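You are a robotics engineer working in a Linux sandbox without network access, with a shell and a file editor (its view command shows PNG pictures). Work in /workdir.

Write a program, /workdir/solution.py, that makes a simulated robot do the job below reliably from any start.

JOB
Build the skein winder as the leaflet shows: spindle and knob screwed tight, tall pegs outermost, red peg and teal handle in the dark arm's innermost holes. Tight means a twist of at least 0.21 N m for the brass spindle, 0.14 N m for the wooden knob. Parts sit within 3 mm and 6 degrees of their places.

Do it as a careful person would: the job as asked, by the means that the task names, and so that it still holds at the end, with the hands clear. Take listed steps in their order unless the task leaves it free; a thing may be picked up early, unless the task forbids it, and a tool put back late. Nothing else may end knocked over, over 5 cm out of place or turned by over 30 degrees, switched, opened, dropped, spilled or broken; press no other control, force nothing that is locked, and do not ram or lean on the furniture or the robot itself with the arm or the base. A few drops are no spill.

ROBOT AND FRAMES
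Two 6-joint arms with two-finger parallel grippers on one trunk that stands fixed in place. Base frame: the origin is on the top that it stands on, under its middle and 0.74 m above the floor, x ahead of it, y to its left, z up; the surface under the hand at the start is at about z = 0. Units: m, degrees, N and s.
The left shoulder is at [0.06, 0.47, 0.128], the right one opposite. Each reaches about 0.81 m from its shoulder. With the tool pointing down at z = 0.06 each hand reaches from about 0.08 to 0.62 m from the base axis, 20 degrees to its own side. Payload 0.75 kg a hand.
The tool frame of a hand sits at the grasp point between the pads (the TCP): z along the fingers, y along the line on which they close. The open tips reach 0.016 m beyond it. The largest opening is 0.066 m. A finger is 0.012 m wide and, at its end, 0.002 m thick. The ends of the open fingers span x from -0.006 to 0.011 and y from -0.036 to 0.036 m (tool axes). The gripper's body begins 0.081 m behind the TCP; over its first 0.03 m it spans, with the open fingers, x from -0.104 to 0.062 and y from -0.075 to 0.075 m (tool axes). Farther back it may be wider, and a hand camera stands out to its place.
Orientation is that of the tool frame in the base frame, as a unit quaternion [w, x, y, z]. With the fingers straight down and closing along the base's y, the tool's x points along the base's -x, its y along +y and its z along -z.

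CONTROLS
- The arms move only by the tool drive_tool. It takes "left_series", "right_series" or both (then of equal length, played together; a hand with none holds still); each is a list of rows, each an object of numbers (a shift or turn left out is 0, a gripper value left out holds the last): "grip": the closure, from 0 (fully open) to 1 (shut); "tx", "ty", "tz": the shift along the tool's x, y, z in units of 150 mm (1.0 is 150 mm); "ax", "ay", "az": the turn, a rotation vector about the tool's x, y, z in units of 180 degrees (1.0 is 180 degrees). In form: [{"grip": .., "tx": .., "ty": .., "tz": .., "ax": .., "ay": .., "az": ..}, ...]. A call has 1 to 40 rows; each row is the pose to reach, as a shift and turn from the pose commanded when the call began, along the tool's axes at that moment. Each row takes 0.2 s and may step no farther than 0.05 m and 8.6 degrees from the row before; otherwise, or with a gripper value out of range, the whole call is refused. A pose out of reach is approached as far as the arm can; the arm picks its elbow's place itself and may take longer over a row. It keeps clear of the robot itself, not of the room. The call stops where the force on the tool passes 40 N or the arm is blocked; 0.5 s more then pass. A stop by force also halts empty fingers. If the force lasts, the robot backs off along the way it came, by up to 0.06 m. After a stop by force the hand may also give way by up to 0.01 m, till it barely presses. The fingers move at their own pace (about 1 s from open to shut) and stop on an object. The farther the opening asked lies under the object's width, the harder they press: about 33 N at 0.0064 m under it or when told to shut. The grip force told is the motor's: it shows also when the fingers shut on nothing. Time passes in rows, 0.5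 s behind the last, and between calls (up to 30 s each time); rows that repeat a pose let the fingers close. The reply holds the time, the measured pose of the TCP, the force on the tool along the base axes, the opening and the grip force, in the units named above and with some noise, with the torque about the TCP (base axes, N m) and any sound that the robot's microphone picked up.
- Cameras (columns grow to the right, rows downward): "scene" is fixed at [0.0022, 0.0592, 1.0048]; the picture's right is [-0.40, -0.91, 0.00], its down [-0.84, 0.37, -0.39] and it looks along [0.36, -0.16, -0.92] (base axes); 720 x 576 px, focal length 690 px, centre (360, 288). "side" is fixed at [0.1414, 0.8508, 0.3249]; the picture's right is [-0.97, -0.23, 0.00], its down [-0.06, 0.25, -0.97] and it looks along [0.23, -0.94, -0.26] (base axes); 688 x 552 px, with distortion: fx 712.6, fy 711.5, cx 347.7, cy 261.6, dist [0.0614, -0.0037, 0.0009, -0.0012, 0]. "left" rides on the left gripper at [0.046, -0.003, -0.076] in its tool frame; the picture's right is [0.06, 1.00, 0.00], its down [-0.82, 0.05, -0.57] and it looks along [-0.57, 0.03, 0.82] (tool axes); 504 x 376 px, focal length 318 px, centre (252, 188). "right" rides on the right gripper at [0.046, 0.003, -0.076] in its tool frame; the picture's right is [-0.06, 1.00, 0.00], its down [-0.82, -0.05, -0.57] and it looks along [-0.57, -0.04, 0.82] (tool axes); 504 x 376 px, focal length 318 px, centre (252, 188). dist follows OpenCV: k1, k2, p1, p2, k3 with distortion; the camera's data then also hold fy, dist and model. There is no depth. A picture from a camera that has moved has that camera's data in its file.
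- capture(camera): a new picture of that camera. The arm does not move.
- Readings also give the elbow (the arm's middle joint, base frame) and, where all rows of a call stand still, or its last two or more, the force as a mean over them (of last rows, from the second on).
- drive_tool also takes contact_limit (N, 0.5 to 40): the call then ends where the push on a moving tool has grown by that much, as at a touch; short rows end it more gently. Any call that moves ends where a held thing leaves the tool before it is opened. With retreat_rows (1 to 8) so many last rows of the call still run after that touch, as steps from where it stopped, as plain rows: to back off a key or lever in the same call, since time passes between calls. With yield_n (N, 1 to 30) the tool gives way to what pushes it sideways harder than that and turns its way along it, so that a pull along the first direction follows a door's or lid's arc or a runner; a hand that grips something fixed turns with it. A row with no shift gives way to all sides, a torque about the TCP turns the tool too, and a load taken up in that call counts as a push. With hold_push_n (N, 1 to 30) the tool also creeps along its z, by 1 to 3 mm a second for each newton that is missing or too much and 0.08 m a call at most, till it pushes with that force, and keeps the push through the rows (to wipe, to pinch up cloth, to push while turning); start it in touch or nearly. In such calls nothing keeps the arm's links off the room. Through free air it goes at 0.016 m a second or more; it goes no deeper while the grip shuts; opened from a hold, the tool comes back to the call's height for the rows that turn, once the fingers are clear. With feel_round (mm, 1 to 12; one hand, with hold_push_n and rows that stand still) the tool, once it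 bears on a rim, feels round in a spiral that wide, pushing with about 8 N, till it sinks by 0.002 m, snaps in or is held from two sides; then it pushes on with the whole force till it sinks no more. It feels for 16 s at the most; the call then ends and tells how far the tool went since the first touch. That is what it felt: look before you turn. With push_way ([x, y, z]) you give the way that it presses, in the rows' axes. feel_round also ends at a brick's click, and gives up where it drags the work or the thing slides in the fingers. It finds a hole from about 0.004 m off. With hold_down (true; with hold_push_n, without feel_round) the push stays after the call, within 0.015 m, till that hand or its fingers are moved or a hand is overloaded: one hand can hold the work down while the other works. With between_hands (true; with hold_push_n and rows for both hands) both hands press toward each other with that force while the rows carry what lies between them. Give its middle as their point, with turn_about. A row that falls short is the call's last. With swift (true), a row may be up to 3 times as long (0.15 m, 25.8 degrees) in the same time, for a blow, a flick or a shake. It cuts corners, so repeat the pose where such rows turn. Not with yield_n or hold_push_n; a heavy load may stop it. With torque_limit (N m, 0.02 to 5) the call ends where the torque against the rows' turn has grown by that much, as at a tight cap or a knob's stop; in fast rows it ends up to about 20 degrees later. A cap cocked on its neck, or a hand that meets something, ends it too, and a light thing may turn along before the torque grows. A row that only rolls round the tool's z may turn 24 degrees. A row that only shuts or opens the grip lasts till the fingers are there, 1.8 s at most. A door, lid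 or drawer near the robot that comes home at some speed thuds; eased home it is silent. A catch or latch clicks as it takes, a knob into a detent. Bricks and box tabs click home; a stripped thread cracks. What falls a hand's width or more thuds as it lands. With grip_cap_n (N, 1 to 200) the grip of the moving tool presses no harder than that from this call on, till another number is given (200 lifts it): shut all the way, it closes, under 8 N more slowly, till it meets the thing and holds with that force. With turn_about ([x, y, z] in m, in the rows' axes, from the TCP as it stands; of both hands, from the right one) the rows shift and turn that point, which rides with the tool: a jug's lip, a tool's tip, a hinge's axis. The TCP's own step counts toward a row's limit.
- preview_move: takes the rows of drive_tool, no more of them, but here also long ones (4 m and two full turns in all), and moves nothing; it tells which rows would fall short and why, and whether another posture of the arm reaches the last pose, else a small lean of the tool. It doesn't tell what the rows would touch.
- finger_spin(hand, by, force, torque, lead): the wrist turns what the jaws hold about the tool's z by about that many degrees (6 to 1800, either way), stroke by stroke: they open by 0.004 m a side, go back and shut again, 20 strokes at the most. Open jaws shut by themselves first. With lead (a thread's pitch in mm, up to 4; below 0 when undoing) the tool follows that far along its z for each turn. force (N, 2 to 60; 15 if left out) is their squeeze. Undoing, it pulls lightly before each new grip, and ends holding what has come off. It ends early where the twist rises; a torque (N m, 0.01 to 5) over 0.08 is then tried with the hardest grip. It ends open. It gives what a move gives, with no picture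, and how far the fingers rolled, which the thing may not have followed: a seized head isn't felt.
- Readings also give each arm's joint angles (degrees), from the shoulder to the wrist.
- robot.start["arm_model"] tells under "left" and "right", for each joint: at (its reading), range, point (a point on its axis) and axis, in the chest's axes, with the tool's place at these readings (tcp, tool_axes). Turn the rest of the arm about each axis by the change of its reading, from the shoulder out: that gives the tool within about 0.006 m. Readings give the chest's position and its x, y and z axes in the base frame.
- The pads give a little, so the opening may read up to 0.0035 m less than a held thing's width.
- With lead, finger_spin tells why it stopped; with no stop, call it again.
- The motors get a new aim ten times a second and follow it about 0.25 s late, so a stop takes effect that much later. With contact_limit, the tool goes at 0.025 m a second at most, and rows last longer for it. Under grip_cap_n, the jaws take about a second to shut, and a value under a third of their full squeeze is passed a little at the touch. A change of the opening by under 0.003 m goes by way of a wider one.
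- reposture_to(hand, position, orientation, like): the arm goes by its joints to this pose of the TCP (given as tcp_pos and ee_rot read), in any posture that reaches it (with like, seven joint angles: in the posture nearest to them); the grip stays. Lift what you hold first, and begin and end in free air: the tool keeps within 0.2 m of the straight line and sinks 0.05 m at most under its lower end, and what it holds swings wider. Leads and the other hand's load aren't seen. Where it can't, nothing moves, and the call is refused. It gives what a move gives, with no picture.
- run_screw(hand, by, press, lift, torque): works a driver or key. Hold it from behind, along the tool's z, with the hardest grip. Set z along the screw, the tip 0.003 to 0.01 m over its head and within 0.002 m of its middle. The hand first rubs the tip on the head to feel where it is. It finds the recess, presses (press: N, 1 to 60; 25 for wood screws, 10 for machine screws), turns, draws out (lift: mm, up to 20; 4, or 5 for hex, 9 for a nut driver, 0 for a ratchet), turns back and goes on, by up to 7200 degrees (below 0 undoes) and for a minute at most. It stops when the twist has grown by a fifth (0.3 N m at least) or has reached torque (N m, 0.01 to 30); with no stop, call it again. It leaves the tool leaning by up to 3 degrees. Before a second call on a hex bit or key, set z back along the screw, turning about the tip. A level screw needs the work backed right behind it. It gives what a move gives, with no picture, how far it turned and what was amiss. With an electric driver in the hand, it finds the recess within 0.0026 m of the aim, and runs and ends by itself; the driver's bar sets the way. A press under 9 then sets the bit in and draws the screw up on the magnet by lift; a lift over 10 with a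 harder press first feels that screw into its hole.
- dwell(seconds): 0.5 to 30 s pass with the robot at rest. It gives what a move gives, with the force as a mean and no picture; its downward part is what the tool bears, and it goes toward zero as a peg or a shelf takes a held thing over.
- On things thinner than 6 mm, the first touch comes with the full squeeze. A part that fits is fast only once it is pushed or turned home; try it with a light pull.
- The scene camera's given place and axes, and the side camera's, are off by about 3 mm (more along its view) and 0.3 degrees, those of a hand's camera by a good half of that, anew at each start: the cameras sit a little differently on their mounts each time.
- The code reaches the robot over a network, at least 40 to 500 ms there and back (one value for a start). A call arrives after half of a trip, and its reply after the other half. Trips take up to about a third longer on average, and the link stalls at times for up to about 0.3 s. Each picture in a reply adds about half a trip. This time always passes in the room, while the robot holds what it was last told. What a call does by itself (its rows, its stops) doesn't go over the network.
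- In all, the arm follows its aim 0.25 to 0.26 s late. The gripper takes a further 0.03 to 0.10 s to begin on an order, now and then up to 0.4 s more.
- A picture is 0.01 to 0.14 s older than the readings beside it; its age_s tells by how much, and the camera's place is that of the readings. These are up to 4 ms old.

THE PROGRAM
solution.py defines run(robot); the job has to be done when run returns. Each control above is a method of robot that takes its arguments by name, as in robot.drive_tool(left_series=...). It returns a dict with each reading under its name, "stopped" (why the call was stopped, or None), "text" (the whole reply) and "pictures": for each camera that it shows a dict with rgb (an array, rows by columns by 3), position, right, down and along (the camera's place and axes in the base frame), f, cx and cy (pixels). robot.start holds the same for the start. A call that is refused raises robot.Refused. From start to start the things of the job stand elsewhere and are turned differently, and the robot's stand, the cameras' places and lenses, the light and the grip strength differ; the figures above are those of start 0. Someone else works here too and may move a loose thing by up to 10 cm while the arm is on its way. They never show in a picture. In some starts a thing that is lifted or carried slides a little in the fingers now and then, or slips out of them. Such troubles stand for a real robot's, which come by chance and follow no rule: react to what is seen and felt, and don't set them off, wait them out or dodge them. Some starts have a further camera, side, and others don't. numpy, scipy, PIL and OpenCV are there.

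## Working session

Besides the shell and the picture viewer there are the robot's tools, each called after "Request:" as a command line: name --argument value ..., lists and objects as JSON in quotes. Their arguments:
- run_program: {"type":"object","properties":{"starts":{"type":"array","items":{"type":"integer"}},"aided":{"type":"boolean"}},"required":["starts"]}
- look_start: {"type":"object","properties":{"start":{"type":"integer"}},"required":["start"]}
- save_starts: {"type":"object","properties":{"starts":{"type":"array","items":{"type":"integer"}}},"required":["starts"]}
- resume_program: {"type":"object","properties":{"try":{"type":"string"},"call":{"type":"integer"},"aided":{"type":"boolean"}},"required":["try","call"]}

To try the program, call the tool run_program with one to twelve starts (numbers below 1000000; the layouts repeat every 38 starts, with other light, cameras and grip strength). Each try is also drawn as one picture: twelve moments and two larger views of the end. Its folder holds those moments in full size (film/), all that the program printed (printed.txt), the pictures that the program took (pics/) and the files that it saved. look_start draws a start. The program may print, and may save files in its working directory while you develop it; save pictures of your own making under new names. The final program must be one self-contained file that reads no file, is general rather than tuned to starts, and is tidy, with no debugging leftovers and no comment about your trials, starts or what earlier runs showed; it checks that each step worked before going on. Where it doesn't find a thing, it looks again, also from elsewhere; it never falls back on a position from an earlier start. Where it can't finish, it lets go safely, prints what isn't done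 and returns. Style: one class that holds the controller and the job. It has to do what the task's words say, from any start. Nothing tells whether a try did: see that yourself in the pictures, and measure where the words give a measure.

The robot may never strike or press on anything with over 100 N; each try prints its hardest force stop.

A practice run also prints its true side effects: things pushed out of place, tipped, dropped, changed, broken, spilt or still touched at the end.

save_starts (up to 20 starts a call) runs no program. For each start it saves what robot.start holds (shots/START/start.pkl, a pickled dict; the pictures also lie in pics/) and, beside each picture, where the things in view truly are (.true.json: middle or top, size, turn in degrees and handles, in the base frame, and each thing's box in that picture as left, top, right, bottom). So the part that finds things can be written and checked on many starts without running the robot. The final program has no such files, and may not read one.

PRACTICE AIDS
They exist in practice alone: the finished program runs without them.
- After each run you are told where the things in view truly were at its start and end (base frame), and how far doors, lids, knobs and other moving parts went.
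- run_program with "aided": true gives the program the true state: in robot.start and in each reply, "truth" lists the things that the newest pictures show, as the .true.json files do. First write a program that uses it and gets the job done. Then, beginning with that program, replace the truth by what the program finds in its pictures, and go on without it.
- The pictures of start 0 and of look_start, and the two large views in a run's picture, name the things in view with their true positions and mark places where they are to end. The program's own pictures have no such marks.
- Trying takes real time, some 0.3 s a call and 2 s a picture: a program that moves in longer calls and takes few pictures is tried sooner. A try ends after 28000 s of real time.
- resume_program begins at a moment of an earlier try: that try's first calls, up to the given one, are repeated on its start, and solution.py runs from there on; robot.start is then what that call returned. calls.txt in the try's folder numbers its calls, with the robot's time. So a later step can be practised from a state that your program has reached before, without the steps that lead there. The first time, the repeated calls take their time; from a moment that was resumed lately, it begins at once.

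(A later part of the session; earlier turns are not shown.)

```bash
cd /workdir; cat dev/sm; for s in 120 121 122 123 124 125 126 127 128 129 130 131; do echo "== $s"; grep -v "^ *$" runs/043_start$s/log.txt | cut -c1-200 | head -24; done
```

```text
#!/bin/bash
# sm RUNGLOB [from] [to]: log without looks
for d in /workdir/runs/$1*/; do echo "== $d"; grep -v -E ' settle|LOOK' $d/log.txt | awk -v f=${2:-0} -v t=${3:-99999} '$1>=f && $1<=t' | sed -E 's/ +/ /g; s/ \. / /; s/hover/H/; s/sunk/S/; s/seen/L/; s/regripped/R/; s/; the commanded.*//; s/stopped in row//' | cut -c1-${W:-150} | awk '/PART|EXC/{printf "\n"} {printf "%s | ", $0} END{print ""}'; done
== 120
4 LOOK scene [0. 0. 0.] 
7 LOOK left [-4.4 -2.   2.4] pam:0.95/0/c9 crt:0.82/6/c10 dam:0.90/2/c10 fot:0.83/2/c10 bod:0.90/2/c10 knb:0.93/1/c10 ta2:0.83/1/c10 ta3:0.74/1/c10
10 LOOK left [-2.2 -1.8 -2.2] crt:0.82/1/c10 pam:0.93/3/c10
12 LOOK left [ 0.3 -1.7  0.7] fot:0.69/2/c9 bod:0.88/2/c9 fir:0.56/2/c10 ta1:0.84/2/c10 ser:0.50/1/c10 ta3:0.86/1/c10 ta4:0.93/0/c10 hae:0.66/3/c10 knb:0.85/2/c10
14 LOOK left [ 2.3  1.  -2. ] crt:0.91/6/c10 bod:0.86/1/c9 fir:0.79/2/c10 hae:0.65/4/c10 ser:0.57/2/c10 knb:0.91/3/c10 ta2:0.83/1/c10 ta1:0.94/1/c10
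16 LOOK left [-0.4  0.1 -0.2] pam:0.94/1/c9 crt:0.83/8/c10 dam:0.83/3/c10 fot?:0.74/4/c4
20 LOOK right [-0.2  3.1  0. ] bod:0.78/2/c9 spe:0.96/4/c10 ta1:0.74/3/c10 ta3:0.83/0/c10 ta2:0.74/0/c9 fir:0.88/1/c10 ta4:0.73/1/c10 knb:0.87/4/c10 crt:0.98/1/c10
22 LOOK right [-1.8 -1.1  2. ] fot:0.88/1/c9 pam?:0.99/4/c10
25 LOOK right [ 0.6 -0.3  0.2] bod:0.81/1/c10 ta1:0.74/2/c10 ta3:0.81/1/c10 ta2:0.78/1/c9 knb:0.79/5/c8 spe:0.99/4/c10 fir:0.87/1/c10 ta4?:0.83/1/c10 crt?:0.91/1/c10
28 LOOK right [ 2.6  1.  -0.1] fot:0.82/3/c6 crt:0.88/4/c10 bod?:0.81/0/c4
31 LOOK right [ 0.6 -0.5 -0.2] bod:0.76/1/c10 ta1:0.72/1/c10 spe:0.97/1/c10 ta2:0.77/3/c10 ta4:0.94/2/c10 knb:0.56/3/c4
33 FLIP dark arm 2
33 rev 0.29236578967841753 0 1
33 . handover left [ 0.04  0.    0.02 -0.   -2.62 -0.  ] [-0.03 -0.   -0.   -0.81 -0.    3.03] 
36 LOOK left [-0.5  0.  -1.3] dam:0.85/1/c9 pam:0.93/2/c10
39 LOOK left [-0.5  0.1  0.1] dam:0.81/1/c10 pam:0.87/1/c10
48 LOOK left [-0.5  0.2  0. ] dam:0.67/1/c9 pam:0.89/1/c9
50 . way 14 
53 LOOK right [0.1 0.5 1.4] dam:0.84/4/c4
56 LOOK right [ 0.1  0.3 -0.3] dam:0.83/2/c5
70 LOOK right [ 0.4  0.2 -0.1] dam:0.85/2/c4
73 STOP it is out of reach
74 STOP stopped in row 1 (right hand): the force on the tool passed its limit at 43 N (the readings are from after the stop); the commanded pose is now the measured one
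75 LOOK right [ 0.4  0.1 -0. ] fot!:0.31/16/c7 dam?:0.27/23/c9
== 121
3 LOOK scene [0. 0. 0.] 
6 LOOK left [-4.4  2.6  3.2] pam:0.86/3/c10 dam:0.94/6/c10 fot:0.84/3/c10 crt:0.78/2/c10
8 LOOK left [-1.9 -1.2  0.5] crt:0.85/1/c10 pam:0.94/2/c10 fot:0.89/1/c10 dam:0.91/3/c10
11 LOOK left [ 1.3  2.2 -1.2] fot:0.84/5/c10 bod:0.88/3/c10 reg:0.76/2/c10 ta2:0.88/4/c10 ta1:0.83/3/c10 ta3:0.72/2/c10 ta4:0.84/1/c10
14 LOOK left [ 0.3 -0.   0. ] crt:0.92/2/c10
16 LOOK left [-0.1 -0.3 -0.2] pam:0.91/1/c8 fot:0.81/4/c10 crt:0.84/4/c10
20 LOOK right [-9.2  8.2  1.9] bod:0.78/4/c9 fir:0.84/1/c10 ta1:0.61/1/c10 ta2:0.62/1/c9 ta3:0.80/0/c10 reg:0.70/6/c10 fot:0.92/2/c10
22 LOOK right [-1.  -0.1 -2.4] fot:0.87/1/c10 crt:0.82/5/c10 pam:0.84/2/c8
25 LOOK right [0.5 0.2 0.2] bod:0.80/1/c10 ta1:0.75/1/c10 ta3:0.81/1/c10 ta2:0.70/0/c9 fir:0.86/0/c10 reg:0.69/3/c10
27 LOOK right [ 0.5 -0.2  0.6] fot:0.81/4/c10 bod:0.84/11/c10 reg:0.76/2/c10 ta2:0.81/3/c10 ta3:0.76/2/c10
29 LOOK right [ 0.6 -0.4 -0.8] bod:0.75/7/c10 ta1:0.69/3/c10 ta4:0.81/3/c10 ta2:0.76/4/c10
30 FLIP pale arm 2
30 rev 0.2915953849395841 0 1
30 . handover left [ 0.04  0.    0.02 -0.   -2.62 -0.  ] [ 0.04 -0.   -0.   -0.81 -0.    3.03] 
32 LOOK left [ 0.7  0.5 -1.3] pam:0.87/4/c9 crt:0.83/4/c10 dam:0.96/3/c10
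36 LOOK left [-0.2 -0.1 -0.5] pam:0.85/5/c7 crt:0.70/6/c10
41 LOOK left [-0.1  0.6  0.1] pam:0.76/1/c5 crt:0.95/1/c10
46 LOOK right [0.7 0.5 1.6] pam:0.59/8/c0
49 LOOK right [ 0.  -0.2 -0.2] pam:0.54/6/c0
56 EXC Setback('the fingers missed the pale arm') take_hold:1397 < grip:1390 < turn_over:1462 < run:26
== 122
3 LOOK scene [0. 0. 0.] 
6 LOOK left [-0.2  5.3  3.5] pam:0.92/7/c10 dam:0.85/5/c10 fot:0.76/1/c8 spe:0.92/3/c10 crt:0.81/3/c10 reg:0.67/6/c9 bod:0.94/3/c10 ta2:0.83/0/c10
8 LOOK left [-5.4 -0.8 -2.6] pam:0.88/4/c9 crt:0.88/6/c10 spe:0.90/2/c10 reg:0.71/5/c10 fot:0.83/9/c10 dam:0.87/2/c10
10 LOOK left [-1.9 -0.2 -0.9] fot:0.67/4/c9 bod:0.86/4/c10 ta1:0.75/3/c10 ta2:0.72/4/c10 ta3:0.72/1/c10 ta4:0.86/1/c10
13 LOOK left [-0.2  0.8  0.9] crt:0.81/4/c10
15 LOOK left [ 0.5 -0.1 -0. ] pam:0.93/1/c8 fot:0.78/2/c10 spe:0.87/5/c10 reg?:0.80/5/c10
20 LOOK right [4.1 3.7 0.1] bod:0.84/2/c9 fir:0.90/1/c10 ta1:0.60/1/c10 ta3:0.82/0/c10 fot:0.90/3/c10 ta2:0.83/0/c9 ta4:0.88/0/c10
22 LOOK right [-0.7  0.4  0.5] fot:0.87/1/c10 crt:0.91/7/c10 pam:0.94/1/c9 spe:0.94/0/c10 bod:0.63/2/c4 reg:0.86/1/c10 dam?:0.99/2/c10
25 LOOK right [ 0.1 -0.5 -0.7] bod:0.80/1/c10 ta1:0.77/4/c9 fir:0.97/1/c10 ta3:0.81/1/c9 ta2:0.81/1/c8 fot:0.91/3/c10
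29 LOOK right [ 0.9 -0.1  0.8] fot:0.80/3/c9 bod:0.93/2/c10 ta2:0.78/3/c10 ta1:0.77/1/c10 ta3:0.88/0/c10 ta4:0.92/1/c10
32 LOOK right [ 0.2 -0.  -0.2] bod:0.72/1/c10 ta1:0.78/1/c10 ta4:0.94/2/c10 ta2:0.80/3/c10 ta3?:0.77/0/c4
34 FLIP cross foot 2
34 rev 1.346404780383741 0 0
34 . handover right [-0.04  0.    0.02  3.03 -0.    0.81] [ 0.03 -0.   -0.    0.    0.52  0.  ] 
37 LOOK right [ 0.2  0.  -0.6] crt:0.98/1/c8
41 LOOK right [0.1 0.1 0.1] crt:0.95/0/c8
46 LOOK right [ 0.1 -0.   0.5] crt:0.89/4/c8
52 LOOK left [-0.4  0.3 -1.2] crt:0.76/2/c10
57 LOOK left [-0.1  0.1  0.2] crt:0.84/5/c10 ta4:0.68/1/c10
69 LOOK left [-0.3  0.2  0.1] crt:0.76/4/c10 ta4:0.73/1/c10
71 LOOK left [-0.1  0.4 -0.1] crt:0.77/4/c6
82 LAID t=166
85 LOOK scene [-0.1 -0.2  1.3] pam:0.86/0/c10 dam:0.82/2/c10 bod:0.88/2/c10 fot:0.75/2/c10 spe:0.79/5/c6 ta3:0.77/1/c10 ta4:0.79/1/c10 ser:0.94/0/c10 ta1:0.66/1/c10 fir:0.96/1/c10 ta2:0.78/1/c10 reg:0
88 LOOK left [-0.5  0.3 -0.4] crt:0.80/3/c9 bod:0.85/3/c9 fot:0.78/4/c10 fir:0.80/3/c10 ser:0.70/0/c10 ta1:0.66/3/c10 knb:0.93/5/c10 ta3:0.84/2/c10 spe:0.84/5/c10 ta4:0.91/1/c10
== 123
4 LOOK scene [0. 0. 0.] 
7 LOOK left [-4.3  3.8  2.7] pam:0.87/4/c10 dam:0.90/1/c10 crt?:0.91/2/c10
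9 LOOK left [ 0.4 -0.7  0.5] dam:0.86/1/c10 crt:0.77/1/c10 pam:0.90/3/c9 fot?:0.78/8/c4
11 LOOK left [ 1.   2.2 -2.5] fot:0.69/6/c8 bod:0.90/5/c10 spe:1.01/3/c9 ta2:0.86/3/c10 ta1:0.88/3/c10 ta4:0.90/1/c10 ta3:0.77/2/c10 reg:0.78/1/c10 hae:0.81/1/c10
14 LOOK left [-0.3 -0.4  1. ] crt:0.92/2/c10 dam:0.89/2/c9 fot:0.78/6/c10
16 LOOK left [ 0.1 -0.2  0.2] pam:0.84/3/c10 dam:0.89/1/c10
21 LOOK right [-0.2 -4.6  0.3] bod:0.83/1/c9 ta1:0.65/2/c10 ta3:0.84/1/c9 fir:0.83/1/c10 spe:0.99/2/c10 ta2:0.80/1/c8 fot:0.93/3/c10 hae:0.92/1/c10 dam:0.91/4/c10
25 LOOK right [-0.7  0.3 -1.3] fot:0.85/1/c10 spe:1.01/1/c10 crt:0.92/7/c10 dam:0.97/0/c10 bod:1.00/2/c4
28 LOOK right [0.3 1.1 0. ] bod:0.75/4/c9 ta1:0.76/2/c9 fir:0.95/0/c10 ta3:0.85/1/c9 ta2:0.82/1/c8 hae:0.91/0/c10 fot:0.91/4/c10 dam:0.79/2/c10 spe:1.04/1/c10 pam:0.65/1/c6
32 LOOK right [0.8 0.1 0.4] fot:0.79/2/c10 bod:0.92/3/c10 hae:0.89/2/c10 ta2:0.78/3/c10 spe:0.98/1/c9 ta3:0.85/0/c10
35 LOOK right [ 0.2  0.  -0.1] bod:0.73/2/c10 ta1:0.77/3/c10 ta2:0.87/5/c9 ta4:0.91/1/c10 reg:0.87/4/c10 ta3:0.96/0/c8
36 FLIP foot 2
36 rev 1.784864676907664 0 1
36 . handover left [-0.04  0.    0.02  3.03 -0.    0.81] [ 0.03 -0.   -0.    0.    0.52  0.  ] 
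39 LOOK left [ 0.4 -0.6 -0.6] fot:0.77/6/c10 spe:0.93/5/c10 bod:0.94/3/c4
43 LOOK left [-0.3 -0.2 -0.1] fot:0.76/3/c9 spe:0.92/1/c8
57 LOOK left [-0.  -0.3  0.3] fot:0.84/2/c6 spe:0.85/3/c4
63 LOOK right [ 0.5  0.2 -0.3] fot:0.57/11/c0
67 LOOK right [ 0.1  0.1 -0.3] fot:0.58/1/c0
84 LOOK right [ 0.1  0.3 -0.1] fot:0.45/3/c0
87 LOOK right [-0.   0.1 -0.7] fot:0.91/5/c7 crt:0.91/2/c4 hae?:0.99/2/c4
98 LAID t=166
102 LOOK scene [-0.8  0.1 -0.4] dam:0.86/1/c10 pam:0.90/1/c10 bod:0.84/4/c10 crt:0.88/2/c9 spe:0.83/2/c8 ta3:0.77/1/c10 ta2:0.76/2/c10 ta1:0.82/0/c10 ta4:0.84/0/c10 hae:0.86/2/c8 ser:0.95/1/c10 fir:0.
105 LOOK left [-0.  -0.3  0.4] fot:0.72/2/c7 bod:0.87/4/c10 spe:0.91/1/c9 ta2:0.74/2/c10 ta1:0.76/2/c10 ta3:0.77/1/c10 ta4:0.85/2/c10 reg:0.68/2/c10 hae:0.83/1/c10
== 124
3 LOOK scene [0. 0. 0.] 
5 LOOK left [0.8 4.6 1.4] pam:0.85/1/c9 dam:0.83/4/c10
8 LOOK left [-2.2 -0.5  3.3] crt:0.84/2/c10 dam:0.79/6/c10 pam:0.81/1/c8 fot:0.83/12/c10 reg:0.72/5/c10
11 LOOK left [-0.8  0.9 -0.7] fot:0.78/5/c10 bod:0.82/5/c10 hae:0.76/4/c10 ta2:0.89/3/c10 ta1:0.77/2/c10 ta3:0.74/1/c10 knb:0.84/3/c10 ta4:0.83/2/c10 crt:1.00/4/c10
13 LOOK left [-0.2  0.4  1. ] crt:0.88/6/c10 spe:0.82/8/c10 fot:0.92/2/c10
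15 LOOK left [ 0.3  0.1 -1.1] pam:0.92/1/c8 dam:0.90/2/c10
19 LOOK right [0.3 0.7 1. ] bod:0.87/0/c8 ta1:0.55/3/c10 fir:0.82/1/c10 ta3:0.81/1/c10 ta2:0.67/2/c9 knb:0.93/7/c9
23 LOOK right [ 0.9 -0.2  3.3] fot:0.86/1/c9 crt:0.83/1/c10 hae:0.82/1/c10 dam:0.84/4/c10
25 LOOK right [-0.1 -0.3 -0.6] bod:0.83/1/c10 ta1:0.64/6/c10 ta3:0.79/1/c9 fir:0.86/1/c10 ta2:0.76/1/c8 knb:0.94/2/c9
29 LOOK right [-0.4  0.5  0.1] fot:0.75/1/c10 hae:0.87/3/c10 knb:0.94/4/c10 bod:0.91/1/c10 ta2:0.89/1/c10
32 LOOK right [ 0.3 -0.  -0.3] bod:0.76/2/c9 ta1:0.69/4/c10 ta4:0.85/2/c10 ta2:0.84/4/c10 ta3:0.92/1/c10
33 FLIP dark arm 2
33 rev 0.4008028139060007 0 1
33 . handover left [ 0.04  0.    0.02 -0.   -2.62 -0.  ] [-0.03  0.   -0.   -0.81 -0.    3.03] 
36 LOOK left [-0.3  0.2 -0.8] dam:0.86/2/c9 pam:0.94/2/c10 reg:0.85/2/c10
39 LOOK left [-0.1 -0.  -0. ] dam:0.82/1/c10 pam:0.96/2/c10
45 LOOK left [-0.1  0.3  0.7] dam:0.72/3/c9 pam:0.96/1/c9
47 . way 13 
50 LOOK right [0.1 0.6 1.6] dam:0.78/2/c3
53 LOOK right [ 0.1  0.  -0.2] dam:0.83/3/c6
65 LOOK right [0.3 0.2 0. ] dam:0.77/2/c3
68 STOP it is out of reach
69 STOP stopped in row 1 (right hand): the force on the tool passed its limit at 45 N (the readings are from after the stop); the commanded pose is now the measured one
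70 LOOK right [-0.1  0.2  0.1] dam?:0.25/85/c7 crt?:0.42/38/c9
== 125
3 LOOK scene [0. 0. 0.] 
6 LOOK left [0.6 1.2 3.7] pam:0.95/5/c10 dam:0.92/2/c10 crt:0.91/3/c10 reg:0.74/3/c10 fot:0.82/1/c8
9 LOOK left [ 1.3 -2.3 -2.4] pam:0.94/3/c10 crt:0.90/2/c10 dam:0.85/1/c10 spe:0.92/1/c7
12 LOOK left [ 0.2  0.6 -1.8] fot:0.71/2/c9 bod:0.90/3/c10 fir:0.88/2/c10 ta1:0.89/1/c10 ser:0.81/2/c10 ta3:0.77/1/c10 ta4:0.89/1/c10 ta2:0.95/0/c10
15 LOOK left [ 0.3  0.9 -0.9] crt:0.90/5/c10 pam:0.93/4/c9 spe:1.01/4/c10 fot:0.90/4/c10 bod?:0.93/1/c10
17 LOOK left [ 0.6  0.  -0.6] pam:0.91/1/c9 crt:0.86/6/c10 dam:0.91/5/c10
22 LOOK right [ 4.4 -2.2  0.3] bod:0.85/2/c8 fir:0.81/1/c10 ta1:0.52/6/c10 ta3:0.83/1/c10 ta2:0.74/1/c10 hae:0.82/1/c10 reg:0.80/8/c10 fot:0.77/4/c10
24 LOOK right [ 2.8 -1.6  2. ] fot:0.85/4/c10 bod:0.97/1/c4 crt:0.93/6/c10 spe:1.03/3/c10 pam:0.94/1/c9
26 LOOK right [-0.1 -0.6 -0.5] bod:0.85/1/c10 ta1:0.75/5/c9 ta3:0.81/1/c9 fir:0.94/0/c10 ta2:0.74/1/c8 reg:0.66/2/c10 hae:0.83/1/c10
29 LOOK right [0.2 0.5 1.2] fot:0.79/1/c9 bod:0.94/6/c10 ta2:0.88/2/c10 ta3:0.83/1/c10 ta1:0.69/1/c10 hae:0.63/1/c1
32 LOOK right [-0.3 -0.1  0.5] bod:0.76/2/c10 ta1:0.77/4/c10 ta2:0.83/5/c9 ta4:0.93/1/c10 ta3:0.86/7/c9
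33 FLIP pale arm 2
33 rev 0.239759577667762 0 1
33 . handover left [ 0.04  0.    0.02 -0.   -2.62 -0.  ] [ 0.04 -0.   -0.   -0.81 -0.    3.03] 
36 LOOK left [ 0.3  0.3 -2.8] pam:0.85/4/c8 dam:0.84/6/c10 crt:0.92/3/c10
39 LOOK left [ 0.   0.1 -0.4] pam:0.84/1/c5 crt:0.89/5/c10 dam:0.85/3/c4
44 LOOK left [ 0.   0.2 -0.2] pam:0.78/2/c6 dam:0.89/5/c10 crt:0.88/2/c10
50 LOOK right [-0.1  0.3  0.7] pam:0.59/1/c0
53 LOOK right [-0.3  0.3 -0.2] pam:0.56/0/c0
64 EXC Setback('the fingers missed the pale arm') take_hold:1397 < grip:1390 < turn_over:1462 < run:26
== 126
3 LOOK scene [0. 0. 0.] 
6 LOOK left [ 2.3 -8.6  2.7] pam:0.93/2/c10 crt:0.82/5/c10 dam:0.90/4/c10 fot:0.85/5/c10 spe:0.82/2/c10 reg:0.68/2/c10 ta2:0.71/3/c10 bod:0.88/1/c10
9 LOOK left [1.2 0.6 0.9] crt:0.75/4/c10 pam:0.90/3/c10 dam:0.82/1/c10
12 LOOK left [-0.1  0.3 -0.3] fot:0.72/1/c10 bod:0.84/2/c9 ta1:0.84/2/c10 ta3:0.87/2/c10 fir:0.63/4/c10 ta2:0.93/2/c10 ta4:0.80/2/c10 ser:0.53/0/c10 knb:0.86/3/c10 crt:0.87/5/c10 hae:0.80/3/c9
16 LOOK left [ 0.1 -0.   1.1] crt:0.85/2/c10 fot:0.78/5/c9 reg:0.73/2/c10 bod:0.86/6/c8 fir:0.81/1/c10 ser!:0.48/71/c9 knb:0.92/2/c8
19 LOOK left [ 0.  -0.  -0.1] pam:0.91/2/c9 crt:0.79/4/c10 dam:0.95/1/c10 reg:0.93/1/c4
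24 LOOK right [ 7.4 -6.7 -0.6] bod:0.92/1/c8 spe:0.99/2/c10 ta1:0.51/6/c10 ta4:0.82/0/c10 ta2:0.81/1/c9 ta3:0.84/0/c9 hae:0.64/2/c10 knb:0.92/2/c10 reg:0.90/4/c10 fir:0.93/2/c10
28 LOOK right [-2.2 -0.8  1.8] fot:0.87/1/c8
31 LOOK right [ 0.   0.3 -0.6] bod:0.87/2/c10 ta1:0.69/5/c9 spe:1.01/0/c10 fir:0.94/1/c10 ta3:0.83/2/c9 ta2:0.85/2/c8 knb:0.52/4/c7 ta4:0.81/6/c10
33 LOOK right [ 0.8  0.7 -0.1] fot:0.84/3/c10 crt:0.82/2/c10 bod:0.94/3/c10 reg:0.75/3/c10 spe:0.99/3/c10
36 LOOK right [0.  0.2 0.5] bod:0.82/1/c10 ta1:0.72/2/c8 spe:0.90/0/c10 knb:0.70/1/c9 hae:0.67/1/c10 ta2:0.81/6/c7 ta3:0.91/2/c8 ta4?:0.84/1/c4
38 FLIP cross foot 2
38 rev 0.8644875664390752 3.141592653589793 0
38 . handover right [ 0.04  0.    0.02 -0.   -2.62 -0.  ] [-0.03  0.   -0.   -0.81 -0.    3.03] 
41 LOOK right [0.1 0.2 0.3] crt:0.97/0/c9 reg:0.85/3/c10
44 LOOK right [ 0.2  0.4 -0.1] crt:0.95/1/c9
54 LOOK right [-0.   0.4  0.1] crt:0.91/4/c9
62 LOOK left [-0.3 -0.   0.2] crt:0.81/1/c10
66 LOOK left [-0.4 -0.  -0.5] crt:0.79/11/c10 ta4:0.68/1/c9
82 LOOK left [-0.4 -0.1 -0.1] crt:0.78/1/c9 ta4:0.69/1/c9
86 LOOK left [-0.5 -0.2 -0.1] crt:0.69/107/c7
96 LAID t=175
99 LOOK scene [-0.1 -0.5  0.3] dam:0.76/3/c10 pam:0.85/1/c10 bod:0.91/1/c10 fot:0.86/1/c10 spe:0.99/1/c9 ta1:0.60/3/c10 ta2:0.73/1/c10 ta3:0.60/1/c10 ser:0.90/2/c10 hae:0.76/2/c9 fir:0.90/1/c10 ta4:0.
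102 LOOK left [-0.3  0.   0.2] crt:0.77/2/c9 spe:0.84/3/c10 reg:0.76/2/c10 ta2:0.72/3/c10 ta3:0.61/4/c10 bod:0.89/3/c10 ta4:0.94/1/c10
== 127
4 LOOK scene [0. 0. 0.] 
7 LOOK left [-0.5 -5.   3.8] pam:0.97/2/c10 crt:0.91/3/c10 dam:0.97/1/c10 fot:0.87/1/c9 bod:0.90/1/c9 hae:0.83/1/c10 ta2:0.78/1/c10 knb:0.94/3/c10 ta3:0.76/2/c10 ta1:0.80/1/c10 fir:0.78/1/c10 ser:0.70
10 LOOK left [-1.1 -0.4 -4.1] pam:0.98/2/c10 crt:0.90/3/c10 fot:0.82/7/c10
12 LOOK left [-0.9 -2.3  1.7] fot:0.75/4/c9 crt:0.87/4/c10 bod:0.90/2/c10 hae:0.85/1/c10 ta2:0.90/1/c10 spe:0.76/2/c10 ta1:0.92/2/c10 ta3:0.88/2/c10 ta4:0.91/1/c10
15 LOOK left [ 0.1 -0.   0.1] fot:0.82/2/c10 crt:0.92/3/c10 pam:0.88/4/c7 knb:0.88/4/c10 reg:0.83/1/c10 bod:0.83/1/c10
18 LOOK left [-1.  -0.1 -0.4] pam:0.93/3/c8 crt:0.88/4/c10 dam:0.78/7/c10 fot:0.80/3/c10
23 LOOK right [ 9.2 -5.1 -3.1] bod:0.83/3/c9 spe:1.03/2/c9 ta1:0.69/1/c10 fir:0.84/1/c10 ta3:0.84/0/c9 ta2:0.77/0/c9 hae:0.91/1/c10 ta4:0.78/1/c10
25 LOOK right [ 0.4 -1.2  4. ] fot:0.84/4/c10 pam:0.96/3/c9 crt:0.95/0/c10 dam:0.95/2/c10 knb:0.81/4/c10
27 LOOK right [-0.2 -1.4  0.3] bod:0.77/2/c10 ta1:0.77/3/c10 ta2:0.86/0/c9 ta4:0.82/3/c10 ta3:0.84/1/c8
31 LOOK right [-0.9 -0.7  0.7] fot:0.94/5/c10 crt:0.91/4/c10 hae:0.92/1/c10 bod:0.78/15/c10 knb:0.65/6/c10 ta2:0.88/2/c10 ta3:0.88/2/c10
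34 LOOK right [-0.   0.4  1.3] bod:0.70/2/c9 ta1:0.70/1/c10 ta4:0.86/2/c10 ta2:0.85/3/c9 ta3?:0.78/1/c4
35 FLIP foot 2
35 rev 0.6698734424420296 0 1
35 . handover left [-0.04  0.    0.02  3.03 -0.    0.81] [ 0.03 -0.   -0.    0.    0.52  0.  ] 
35 . way 14 
39 LOOK left [-0.2 -0.5  0. ] fot:0.75/3/c10 crt:0.96/3/c10
43 LOOK left [-0.3 -0.2 -0.4] fot:0.78/2/c8 crt:0.94/4/c10
53 LOOK left [-0.7 -0.2  0. ] fot:0.85/6/c7 crt:0.74/2/c10
58 LOOK right [-0.   0.1  1.4] fot:0.58/8/c0
61 LOOK right [-0.3  0.1  0.2] fot:0.58/3/c0
73 LOOK right [ 0.2 -0.2  0.5] fot:0.49/1/c0
76 LOOK right [ 0.1 -0.5  1.1] fot:0.89/3/c7 crt:0.68/4/c9 hae:0.85/3/c4
89 LAID t=189
93 LOOK scene [-0.5 -0.2  0. ] dam:0.85/3/c10 pam:0.85/1/c10 bod:0.82/2/c10 crt:0.91/2/c9 spe:0.96/2/c9 ta3:0.72/1/c10 ta1:0.60/3/c10 hae:0.86/2/c9 ser:0.91/1/c10 ta4:0.69/1/c10 ta2:0.60/8/c10 fir:0.9
== 128
3 LOOK scene [0. 0. 0.] 
6 LOOK left [-2.  -9.5  1.2] pam:0.84/3/c10 crt:0.79/4/c10 dam:0.78/5/c10 fot:0.87/5/c10 reg:0.73/2/c10
8 LOOK left [-0.5  1.   0.9] pam:0.85/1/c10 crt:0.89/4/c10 dam:0.72/5/c10 fot:0.91/3/c10
10 LOOK left [0.1 0.1 1.8] fot:0.78/4/c10 bod:0.92/5/c10 reg:0.70/8/c10 ta2:0.79/4/c10 ta1:0.82/3/c10 ta3:0.78/2/c10 ta4:0.87/1/c10 knb:0.67/8/c9
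13 LOOK left [ 0.5  1.1 -1.2] crt:0.80/3/c10 pam:0.86/9/c7 spe:0.85/6/c10 fot:0.83/1/c10 hae:0.75/3/c10 bod:0.91/4/c9
16 LOOK left [-0.4  0.4 -0.5] pam:0.89/1/c8 crt:0.78/2/c10 dam:0.77/5/c10
21 LOOK right [-0.8 -3.   3. ] bod:0.84/5/c7 ta1:0.70/1/c10 ta3:0.86/0/c10 ta4:0.84/0/c10 ta2:0.75/1/c10 fir:0.92/1/c10 reg:0.81/4/c10 knb:0.95/10/c9
24 LOOK right [ 1.  -1.9 -4.5] fot:0.90/3/c9 crt:0.91/3/c10 spe:0.97/3/c10 pam:0.93/3/c8
27 LOOK right [-2.5 -1.3 -1.8] bod:0.85/6/c10 fir:0.95/1/c10 ta1:0.78/2/c10 ta3:0.87/1/c9 ta2:0.82/1/c8 reg:0.76/1/c10 ta4:0.88/2/c10 knb:0.95/1/c6
30 LOOK right [-0.9  0.5  0.1] fot:0.86/4/c10 bod:0.87/6/c10 reg:0.83/2/c10 ta2:0.85/1/c10 knb:0.66/4/c9 ta3:0.86/2/c10 ta4:0.87/1/c10
33 LOOK right [ 0.6 -0.4 -1.9] bod:0.71/5/c9 ta1:0.75/2/c10 ta2:0.75/5/c10 ta4:0.86/2/c10
34 FLIP dark arm 1
34 rev 1.8505372722860463 3.141592653589793 1
34 . handover left [-0.04  0.    0.02  3.03 -0.    0.81] [ 0.03  0.    0.01 -0.    2.22 -2.22] 
37 LOOK left [-0.4  0.2 -0.8] dam:0.87/1/c9 pam:0.93/0/c8
40 LOOK left [-0.2  0.3 -0.4] dam:0.83/1/c9 pam:0.86/1/c7
47 LOOK left [0.  0.2 0.2] dam:0.73/1/c8 pam:0.89/1/c9
53 LOOK right [-0.6  0.2  0.5] dam:0.93/4/c10 spe:1.04/3/c8
56 LOOK right [-0.2  0.1  0.1] dam:0.91/2/c9 spe:1.02/2/c8
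65 LOOK right [-0.5 -0.1 -0.3] dam:0.92/4/c6 spe:1.02/2/c7
69 STOP stopped in row 2 (right hand): the force on the tool passed its limit at 42 N (the readings are from after the stop); the commanded pose is now the measured one
71 LOOK right [-0.1 -0.1 -0.4] dam?:0.13/229/c6 spe!:0.05/81/c0 fot?:0.54/3/c10
72 STOP stopped in row 39 (right hand): the force on the tool passed its limit at 42 N (the readings are from after the stop); the commanded pose is now the measured one
80 LAID t=173
== 129
3 LOOK scene [0. 0. 0.] 
6 LOOK left [-1.3 -8.9  4.1] pam:0.96/3/c10 dam:0.86/6/c10 crt:0.91/1/c10 fot:0.85/1/c9 bod:0.87/4/c10 ta1:0.91/1/c10 ta2:0.77/0/c10
9 LOOK left [ 0.4 -0.6  0.4] pam:0.97/0/c10 crt:0.84/3/c10 fot:0.89/3/c10 dam:0.91/3/c10
12 LOOK left [-0.6  0.8 -1. ] fot:0.69/2/c8 bod:0.88/1/c10 spe:0.82/4/c10 crt:1.00/1/c10 ta2:0.87/2/c10 ta1:0.86/2/c10 ta3:0.81/2/c10 ta4:0.93/1/c10 reg:0.70/1/c10 hae:0.90/1/c10
15 LOOK left [ 0.3  0.3 -0.9] crt:0.90/2/c10 fot:0.81/2/c10 pam:0.92/4/c7
17 LOOK left [-0.4  0.4 -0.5] pam:0.90/1/c8 crt:0.88/2/c10 fot:0.80/1/c10
21 LOOK right [-1.6  4.2 -0.9] bod:0.85/9/c9 spe:1.06/3/c10 ta1:0.54/10/c10 ta3:0.83/0/c10 fir:0.93/0/c10 ta2:0.78/1/c9 hae:0.71/0/c10 reg:0.71/3/c10 ta4:0.80/0/c10
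23 LOOK right [-3.6 -0.1 -1. ] fot:0.86/5/c10 crt:0.93/7/c10 pam:0.91/1/c9 spe:0.86/20/c10 dam?:0.96/1/c9
25 LOOK right [ 1.  -0.3  2.3] bod:0.83/3/c10 ta1:0.69/6/c10 fir:0.96/0/c10 ta3:0.85/2/c9 ta2:0.85/1/c8 hae:0.85/2/c10 ta4:0.89/2/c10 spe?:1.23/7/c4
29 LOOK right [-1.6  1.2 -0.5] fot:0.83/4/c10 bod:0.93/3/c10 crt:0.70/4/c10 ta2:0.92/1/c10 ta3:0.91/1/c10 knb:0.89/2/c10 ta1:0.88/1/c10 ta4:0.90/1/c10
32 LOOK right [ 0.2 -0.1 -0.4] bod:0.74/4/c9 ta1:0.73/3/c10 ta2:0.78/2/c10 ta4:0.91/0/c10 knb:0.84/4/c9
34 FLIP pale arm 1
34 rev 0.3497007275213437 0 1
34 . handover left [ 0.04  0.    0.02 -0.   -2.62 -0.  ] [-0.04  0.    0.01 -0.    2.22 -2.22] 
36 LOOK left [ 0.6  0.5 -2.7] pam:0.84/4/c7 dam:0.85/3/c10 crt:0.82/6/c4
40 LOOK left [-0.1 -0.3 -0.8] pam:0.81/2/c7 dam:0.93/3/c10 crt:0.95/3/c4
56 LOOK left [ 0.  -0.  -0.4] pam:0.76/2/c5 dam:0.69/5/c10 crt:0.69/6/c10
63 LOOK right [0.3 0.2 1.5] pam:0.87/6/c6 dam:0.91/2/c10 crt:0.94/2/c10
66 LOOK right [-0.   0.7  0.7] pam:0.85/4/c5 crt:0.94/2/c10 dam:0.91/3/c10
80 LOOK right [0.2 0.2 0.5] pam:0.85/2/c3 crt:0.94/2/c10 dam:0.85/4/c10
85 LOOK right [-0.1 -0.2  0.1] pam:0.94/208/c4 crt:0.99/66/c6
86 STOP stopped in row 3 (right hand): the force on the tool passed its limit at 56 N (the readings are from after the stop); the commanded pose is now the measured one
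97 LAID t=185
100 LOOK scene [ 0.  -0.3  0.4] bod:0.83/2/c10 dam:0.84/2/c9 fot:0.82/1/c10 crt:0.92/69/c9 spe:0.97/8/c10 ta1:0.59/3/c10 ta3:0.78/1/c10 ta4:0.75/4/c10 hae:0.88/1/c10 ta2:0.68/3/c10 ser:0.92/1/c10 fir:
== 130
3 LOOK scene [0. 0. 0.] 
6 LOOK left [-3.2  0.8  1.4] pam:0.98/0/c10 crt:0.90/4/c10 fot:0.89/4/c10 dam:0.96/1/c10 bod:0.87/5/c10
9 LOOK left [ 0.5  1.4 -0.8] pam:0.96/0/c10 crt:0.87/2/c10 dam:0.93/2/c10 fot:0.87/8/c4
11 LOOK left [-1.6 -0.3  0.4] fot:0.87/6/c10 crt:0.92/7/c10 bod:0.95/3/c10 ta2:0.90/3/c10 ta1:0.86/3/c10 ta3:0.84/1/c10 ta4:0.93/0/c10 hae:0.95/3/c4
13 LOOK left [ 0.3 -0.5  0.5] crt:0.94/3/c10 fot:0.83/1/c8 pam:0.89/4/c10 spe:0.97/2/c10 bod:0.87/3/c8 hae:0.83/0/c10 reg:0.79/2/c10 fir:0.83/1/c10 ser:0.56/4/c10 knb:0.92/2/c10
15 LOOK left [-0.4  0.3  0.4] pam:0.92/1/c8 crt:0.86/3/c10 fot:0.80/5/c9 dam:0.79/3/c10
19 LOOK right [-5.6 -7.   1.1] bod:0.87/2/c8 reg:0.72/6/c9 ta1:0.51/3/c10 ta3:0.82/1/c10 ta2:0.70/1/c9 fir:0.82/0/c10 ta4:0.81/0/c10 fot:0.82/2/c10
22 LOOK right [ 1.6 -1.1  0.7] pam:0.86/1/c8 fot:0.89/4/c10 dam:0.77/2/c10 crt:0.80/2/c10
25 LOOK right [-0.4  0.8 -0.3] bod:0.84/2/c10 fir:0.82/3/c10 ta1:0.71/2/c10 ta3:0.84/0/c10 ta2:0.73/2/c9 ta4?:0.74/3/c10
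27 LOOK right [-1.1  0.6 -0.5] fot:0.68/6/c10 crt:0.94/8/c10
29 LOOK right [ 0.4 -0.1 -0.8] bod:0.78/2/c10 ta1:0.74/4/c10 ta2:0.76/3/c10 ta4:0.80/3/c10
30 FLIP cross foot 1
30 rev 0.7657258443188915 3.141592653589793 1
30 . handover left [ 0.04  0.    0.02 -0.   -2.62 -0.  ] [-0.04  0.    0.01 -0.    2.22 -2.22] 
34 LOOK left [-0.5  0.4 -1.1] pam:0.93/3/c9 fot:0.78/5/c10 crt:0.95/0/c8 spe?:1.09/0/c4
38 LOOK left [ 0.1 -0.5  0.2] crt:0.91/1/c8 pam:0.89/0/c10 fot:0.72/8/c9
49 LOOK left [ 0.2 -0.3  0.4] pam:0.91/1/c10 crt:0.88/3/c8 fot:0.68/5/c6
54 LOOK right [-0.8  0.3 -0. ] crt:0.64/4/c6 pam:0.84/4/c10 spe:0.84/2/c10
58 LOOK right [-0.2  0.2  0. ] crt:0.62/5/c6 spe:0.88/1/c10 pam:0.82/2/c9
68 LOOK right [-0.3 -0.2  0.2] crt:0.72/4/c3 spe:0.95/1/c10 pam:0.78/3/c8
72 STOP stopped in row 1 (right hand): the force on the tool passed its limit at 52 N (the readings are from after the stop); the commanded pose is now the measured one
73 LOOK right [ 0.3  0.9 -0. ] crt:0.89/28/c9 fot?:0.60/64/c9
75 STOP stopped in row 2 (right hand): the force on the tool passed its limit at 44 N (the readings are from after the stop); the commanded pose is now the measured one
79 LAID t=194
== 131
4 LOOK scene [0. 0. 0.] 
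7 LOOK left [ 0.6  6.9 -0.5] pam:0.96/5/c10 dam:0.88/2/c10 crt:0.89/5/c10 knb:0.97/1/c10 fot?:0.84/5/c10
10 LOOK left [-4.6 -4.4  3.6] crt:0.86/5/c10 pam:0.96/2/c10 spe:1.00/2/c10 dam?:0.90/1/c10
13 LOOK left [-2.   2.6 -2.1] fot:0.73/5/c9 bod:0.90/2/c9 hae:0.83/2/c10 fir:0.63/3/c10 ta3:0.83/3/c10 ta4:0.87/1/c10 ser!:0.37/2/c10 ta1:0.87/1/c10 ta2:0.97/1/c10 reg:0.81/1/c7
16 LOOK left [ 0.2 -0.3  0.3] crt:0.84/1/c10 bod:0.87/2/c9 hae:0.84/1/c10 fir:0.82/1/c10 ta2:0.82/0/c10 ser:0.74/1/c10 ta1:0.83/2/c10 ta3?:0.71/13/c10
19 LOOK left [ 0.8 -0.4 -0.1] pam:0.91/2/c8 crt:0.86/4/c10 dam:0.96/5/c10
24 LOOK right [-1.2  3.3  1.1] bod:0.86/4/c9 ta1:0.76/1/c10 ta2:0.75/0/c9 fir:0.92/1/c10 ta3:0.85/1/c10 ta4:0.85/1/c10
28 LOOK right [ 0.8  3.5 -8.3] fot:0.89/8/c10 knb:0.83/8/c10 pam?:0.98/1/c4
31 LOOK right [-1.1 -1.6 -0.6] bod:0.84/3/c10 fir:0.94/2/c10 ta1:0.73/1/c10 ta2:0.79/2/c8 ta3:0.86/1/c10 ta4?:0.82/1/c10 ser?:0.99/0/c4
33 LOOK right [ 0.6  0.9 -1. ] fot:0.87/2/c10 crt:0.86/3/c10 spe:0.89/6/c10 hae:0.86/1/c10 knb:0.93/0/c10
36 LOOK right [ 0.3 -0.1 -0.5] bod:0.75/1/c9 ta1:0.74/1/c10 ta2:0.76/7/c10 ta4:0.88/2/c10 reg:0.88/3/c10
37 FLIP foot 1
37 rev inf 0 0
37 . handover right [ 0.04  0.    0.02 -0.   -2.62 -0.  ] [-0.03  0.    0.01 -0.    2.22 -2.22] 
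41 LOOK right [-0.2  0.4  0. ] fot:0.80/2/c8 spe:0.92/3/c10 knb:0.99/1/c4
44 LOOK right [-0.   0.1 -0.2] fot:0.79/2/c6
51 LOOK right [-0.3 -0.  -0.1] fot:0.81/1/c6
58 LOOK left [-0.2 -0.3  1.5] fot:0.70/6/c6 bod:0.95/2/c10 hae:0.71/5/c10 ser:0.79/3/c10 ta2:0.82/2/c10 crt:0.92/4/c10 ta4:0.63/3/c10
61 LOOK left [-0.2 -0.3 -0.3] fot:0.65/3/c3 bod:0.96/1/c10 hae:0.70/3/c10 ser:0.78/1/c10 crt:0.91/4/c10 ta2:0.75/1/c10
71 LOOK left [-0.1 -0.4  0.2] fot:0.68/2/c2 hae:0.72/2/c10 crt:0.93/3/c10 bod?:0.56/1/c0
73 LOOK left [ 0.1 -0.5  0.1] fot:0.68/1/c1
83 LAID t=159
85 LOOK scene [ 0.  -0.5  0.3] pam:0.91/0/c10 dam:0.81/3/c10 bod:0.76/1/c10 crt:0.94/1/c10 spe:0.99/1/c9 hae:0.82/1/c10 ta3:0.71/3/c10 ta4:0.80/1/c10 ta1:0.70/2/c10 ta2:0.72/0/c10 fir:0.94/2/c10 ser:0
88 LOOK left [-0.5 -0.3  0.6] fot:0.84/9/c6 bod:0.87/0/c9 hae:0.93/2/c10 fir:0.85/1/c10 ta2:0.90/1/c10 ser:0.73/2/c10 ta1:0.88/5/c10 ta3:0.87/1/c10 reg:0.84/1/c6 ta4:0.89/1/c10
```

```bash
cd /workdir; for s in 120 121 122 123 124 125 126 127 128 129 130 131; do echo "== $s"; sed -n '/FLIP/,$p' runs/043_start$s/log.txt | grep -v LOOK | sed -E 's/ +/ /g; s/; the commanded.*//; s/\(the readings.*//' | cut -c1-130 | head -30 | tr '\n' '|'; echo; done
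```

```text
== 120
33 FLIP dark arm 2|33 rev 0.29236578967841753 0 1|33 . handover left [ 0.04 0. 0.02 -0. -2.62 -0. ] [-0.03 -0. -0. -0.81 -0. 3.03] |50 . way 14 |73 STOP it is out of reach|74 STOP stopped in row 1 (right hand): the force on the tool passed its limit at 43 N |83 LAID t=179|89 . examined dark arm False False |91 . examined dark arm False False |97 . examined dark arm False False |99 . examined dark arm False False |103 . examined dark arm False False |105 . examined dark arm False False |109 . examined dark arm False False |111 . examined dark arm False True |113 . examined dark arm False False |124 . examined dark arm False False |126 . examined dark arm False False |137 . examined dark arm False False |139 . examined dark arm False False |157 . examined dark arm False False |159 . examined dark arm False False |159 EXC Setback('the dark arm is nowhere to be seen') search_for:1867 < survey:1857 < run:36 < run:91|
== 121
30 FLIP pale arm 2|30 rev 0.2915953849395841 0 1|30 . handover left [ 0.04 0. 0.02 -0. -2.62 -0. ] [ 0.04 -0. -0. -0.81 -0. 3.03] |56 EXC Setback('the fingers missed the pale arm') take_hold:1397 < grip:1390 < turn_over:1462 < run:26|
== 122
34 FLIP cross foot 2|34 rev 1.346404780383741 0 0|34 . handover right [-0.04 0. 0.02 3.03 -0. 0.81] [ 0.03 -0. -0. 0. 0.52 0. ] |82 LAID t=166|88 . examined cross foot True True |90 TRUE [(' foot', [0.198, 0.012, 0.01], 80.0, 180)]|90 UP [ 0. 0. -1.] True|93 . examined cross foot True True |93 . handover left [ 0.03 -0. -0. 0. 0.52 0. ] [-0.04 0. 0.02 3.03 -0. 0.81] |123 PART cross foot r held c1.7 REST|129 . hover 1.1 -0.0 z12.3 r-0 -0 -0 P-1|143 . sunk 0.4 0.6 z0.5 r0 0 0 P6|151 . released -1.0 0.5 z0.0 r0 0 -0 P-7|153 END t=296|154 TRUE [(' foot', [0.138, 0.238, 0.01], 90.0, 0)]|
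== 123
36 FLIP foot 2|36 rev 1.784864676907664 0 1|36 . handover left [-0.04 0. 0.02 3.03 -0. 0.81] [ 0.03 -0. -0. 0. 0.52 0. ] |98 LAID t=166|105 . examined foot True True |107 TRUE []|107 UP [-0. 0. -1.] True|110 . examined foot True True |110 . handover left [ 0.03 0. -0. -0. 0.52 0. ] [-0.04 0. 0.02 3.03 -0. 0.81] |150 PART foot r held c0.7 REST|155 . hover 0.9 -0.4 z10.0 r0 -0 0 P-2|171 . sunk -0.5 0.1 z0.4 r0 -1 1 P6|177 . released -0.7 -0.3 z0.0 r0 0 0 P-6|181 END t=290|182 TRUE [(' foot', [0.284, 0.061, 0.01], 180.0, 0)]|
== 124
33 FLIP dark arm 2|33 rev 0.4008028139060007 0 1|33 . handover left [ 0.04 0. 0.02 -0. -2.62 -0. ] [-0.03 0. -0. -0.81 -0. 3.03] |47 . way 13 |68 STOP it is out of reach|69 STOP stopped in row 1 (right hand): the force on the tool passed its limit at 45 N |78 LAID t=169|84 . examined dark arm False True |87 . examined dark arm False False |89 . examined dark arm None False |99 . examined dark arm False False |101 . examined dark arm False False |106 . examined dark arm False False |108 . examined dark arm False False |122 . examined dark arm False False |124 . examined dark arm False False |133 . examined dark arm False False |136 . examined dark arm False False |157 . examined dark arm False True |160 . examined dark arm False False |162 . examined dark arm None False |162 EXC Setback('the dark arm is nowhere to be seen') search_for:1867 < survey:1857 < run:36 < run:91|
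== 125
33 FLIP pale arm 2|33 rev 0.239759577667762 0 1|33 . handover left [ 0.04 0. 0.02 -0. -2.62 -0. ] [ 0.04 -0. -0. -0.81 -0. 3.03] |64 EXC Setback('the fingers missed the pale arm') take_hold:1397 < grip:1390 < turn_over:1462 < run:26|
== 126
38 FLIP cross foot 2|38 rev 0.8644875664390752 3.141592653589793 0|38 . handover right [ 0.04 0. 0.02 -0. -2.62 -0. ] [-0.03 0. -0. -0.81 -0. 3.03] |96 LAID t=175|102 . examined cross foot True True |105 TRUE [(' foot', [0.406, 0.047, 0.01], -112.0, 180)]|105 UP [-0. 0. -1.] True|108 . examined cross foot True True |108 . handover left [-0.03 -0. -0. -0.81 -0. 3.03] [ 0.04 0. 0.02 -0. -2.62 -0. ] |150 PART cross foot r held c0.4 REST|150 . way 19 |156 . hover 1.1 -1.4 z8.5 r-0 -0 0 P-2|166 . sunk -1.0 0.4 z0.6 r0 1 0 P13|171 . released -0.9 0.2 z0.0 r0 0 0 P-8|171 PART cross foot r 0 z19 g16 c0.6 REST|194 . hover 0.0 2.2 z6.7 r0 0 0 P-1|202 . sunk 1.4 -0.1 z-0.1 r0 1 -0 P6|206 . released 1.1 0.1 z0.0 r0 0 -0 P-8|208 . examined cross foot True True |208 PART cross foot r 0 z19 g16 c0.5 REST|236 . hover -1.4 0.7 z7.7 r0 -0 0 P-0|246 . sunk 1.3 -0.2 z-0.2 r0 -0 -0 P8|251 . released 1.0 -0.6 z0.0 r0 0 -0 P-8|253 . examined cross foot True True |253 PART cross foot r 0 z19 g16 c1.5 REST|273 . hover 1.4 0.2 z10.9 r-0 -0 -0 P-1|288 . sunk -0.6 0.3 z-0.1 r-0 0 -0 P8|293 . released -0.3 0.3 z0.0 r0 0 -0 P-8|294 END t=446|295 TRUE [(' foot', [0.456, -0.435, 0.01], -180.0, 0)]|
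== 127
35 FLIP foot 2|35 rev 0.6698734424420296 0 1|35 . handover left [-0.04 0. 0.02 3.03 -0. 0.81] [ 0.03 -0. -0. 0. 0.52 0. ] |35 . way 14 |89 LAID t=189|96 . examined foot True True |99 TRUE [(' foot', [0.273, 0.062, 0.01], 13.0, 180)]|99 UP [-0. 0. -1.] True|102 . examined foot True True |102 . handover left [ 0.03 -0. -0. 0. 0.52 0. ] [-0.04 0. 0.02 3.03 -0. 0.81] |115 . SETBACK the foot is not in the hand |123 . examined foot True True |127 . examined foot True True |127 . handover left [ 0.03 -0. -0. 0. 0.52 0. ] [-0.04 0. 0.02 3.03 -0. 0.81] |160 PART foot r held c0.9 REST|166 . hover -0.4 1.0 z9.0 r-0 -0 0 P-2|180 . sunk 0.3 0.1 z-0.8 r0 -1 0 P7|186 . released 0.1 0.0 z0.0 r0 0 0 P-6|188 END t=386|189 TRUE [(' foot', [0.12, -0.059, 0.01], -90.0, 0)]|
== 128
34 FLIP dark arm 1|34 rev 1.8505372722860463 3.141592653589793 1|34 . handover left [-0.04 0. 0.02 3.03 -0. 0.81] [ 0.03 0. 0.01 -0. 2.22 -2.22] |69 STOP stopped in row 2 (right hand): the force on the tool passed its limit at 42 N |72 STOP stopped in row 39 (right hand): the force on the tool passed its limit at 42 N |80 LAID t=173|85 . examined dark arm False True |87 . examined dark arm False True |89 . examined dark arm False False |91 TRUE [('k arm', [0.251, 0.055, 0.019], -9.0, 176)]|91 UP [ 0. 0. -1.] True|94 . examined dark arm False False |96 . examined dark arm True True |98 . examined dark arm False True |98 . handover right [ 0.03 0. -0. 0. 0.52 0. ] [-0.04 0. 0.02 3.03 -0. 0.81] |104 . SETBACK the dark arm is not where it was |112 . examined dark arm False True |114 . examined dark arm False True |116 . examined dark arm False False |120 . examined dark arm False False |122 . examined dark arm True True |122 . handover right [ 0.03 -0. -0. 0. 0.52 0. ] [-0.04 0. 0.02 3.03 -0. 0.81] |128 . SETBACK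 the dark arm is not where it was |136 . examined dark arm False True |138 . examined dark arm False False |140 . examined dark arm False False |144 . examined dark arm False False |146 . examined dark arm False True |148 . examined dark arm False False |152 . examined dark arm False False |
== 129
34 FLIP pale arm 1|34 rev 0.3497007275213437 0 1|34 . handover left [ 0.04 0. 0.02 -0. -2.62 -0. ] [-0.04 0. 0.01 -0. 2.22 -2.22] |86 STOP stopped in row 3 (right hand): the force on the tool passed its limit at 56 N |97 LAID t=185|103 . examined pale arm True True |105 . examined pale arm True True |108 TRUE [('e arm', [0.276, 0.095, 0.015], 12.0, 90)]|108 UP [0. 1. 0.] True|111 . examined pale arm True True |111 . handover left [ 0.04 0.01 0.01 -0.52 -1.93 1.93] [-0.03 0. 0.02 -3.14 0. 0. ] |146 END t=296|147 TRUE [('e arm', [0.225, -0.439, 0.258], 179.0, 0)]|
== 130
30 FLIP cross foot 1|30 rev 0.7657258443188915 3.141592653589793 1|30 . handover left [ 0.04 0. 0.02 -0. -2.62 -0. ] [-0.04 0. 0.01 -0. 2.22 -2.22] |72 STOP stopped in row 1 (right hand): the force on the tool passed its limit at 52 N |75 STOP stopped in row 2 (right hand): the force on the tool passed its limit at 44 N |79 LAID t=194|94 . examined cross foot False False |96 . examined cross foot False True |98 . examined cross foot False False |105 . examined cross foot False True |107 . examined cross foot False False |109 . examined cross foot False True |112 TRUE [(' foot', [0.371, 0.057, 0.038], -174.0, 90)]|112 UP [ 0. -0. 1.] False|115 . examined cross foot False False |118 . examined cross foot False False |118 . SETBACK the cross foot is not where it was |127 . examined cross foot False False |129 . examined cross foot False False |133 . examined cross foot False True |135 . examined cross foot False False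 |137 . examined cross foot True True |142 . examined cross foot False True |144 . examined cross foot False False |146 . examined cross foot True True |147 END t=391|148 TRUE [(' foot', [0.371, 0.057, 0.038], -174.0, 90)]|
== 131
37 FLIP foot 1|37 rev inf 0 0|37 . handover right [ 0.04 0. 0.02 -0. -2.62 -0. ] [-0.03 0. 0.01 -0. 2.22 -2.22] |83 LAID t=159|88 . examined foot True True |90 TRUE [(' foot', [0.178, 0.072, 0.018], 171.0, 90)]|90 UP [0. 1. 0.] True|93 . examined foot True True |93 . handover left [-0.04 0. 0.01 -0. 2.22 -2.22] [ 0.04 0. 0.02 -0. -2.62 -0. ] |110 . SETBACK the foot is not in the hand |116 . examined foot True True |120 . examined foot True True |120 . handover left [-0.04 0. 0.01 -0. 2.22 -2.22] [ 0.04 0. 0.02 -0. -2.62 -0. ] |155 PART foot r held c1.3 REST|160 . hover -0.7 -1.8 z11.8 r-0 0 0 P-1|176 . sunk -1.3 0.4 z0.2 r0 0 -0 P9|181 . released -1.2 0.4 z0.0 r0 0 -0 P-9|183 END t=333|184 TRUE [(' foot', [0.139, 0.0, 0.01], 90.0, 0)]|
```

```bash
cd /workdir; grep -l "not in the hand" runs/0[234]*/log.txt | while read f; do echo "$(dirname $f | sed 's/runs.//'): $(grep 'not in the hand' $f | sed -E 's/ +/ /g; s/. SETBACK the //; s/ is not in the hand//' | cut -c1-40| tr '\n' ';') => $(tail -n 3 $f | grep -E 'EXC|END|DONE|built' | cut -c1-80| tr '\n' ' ')"; done; ls runs | cut -c1-3 | uniq -c | tail -22 | tr '\n' ' '
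```

```text
031_start4: 418 pale arm ; => 1176 EXC Setback('the tall peg 3 is not where it was') confirm:1250 < grip:1270  
035_start2: 83 cross foot ; => 1743 EXC Setback('the cross foot does not go in') seat:1368 < take:1632 < instal 
036_start1: 149 spindle ; => 958 EXC Setback('the tall peg 1 cannot be picked up') take:1671 < set_aside:1685 
036_start22: 747 knob ; => 793 EXC Setback('the knob is not where it was') confirm:1265 < grip:1285 < take: 
040_start5: 85 cross foot ; => 1435 DONE handle t=2236 
042_start109: 376 spindle ; => 
042_start83: 552 dark arm ; => 
042_start98: 139 cross foot ; => 
043_start127: 115 foot ; => 188 END t=386 
043_start131: 110 foot ; => 183 END t=333 
      1 022       1 023       1 024       4 025       7 026       1 027       1 028       3 029       1 030       4 031       1 032       1 033       5 034       5 035       8 036       1 037       2 038       2 039      12 040       2 041      12 042      12 043 
```

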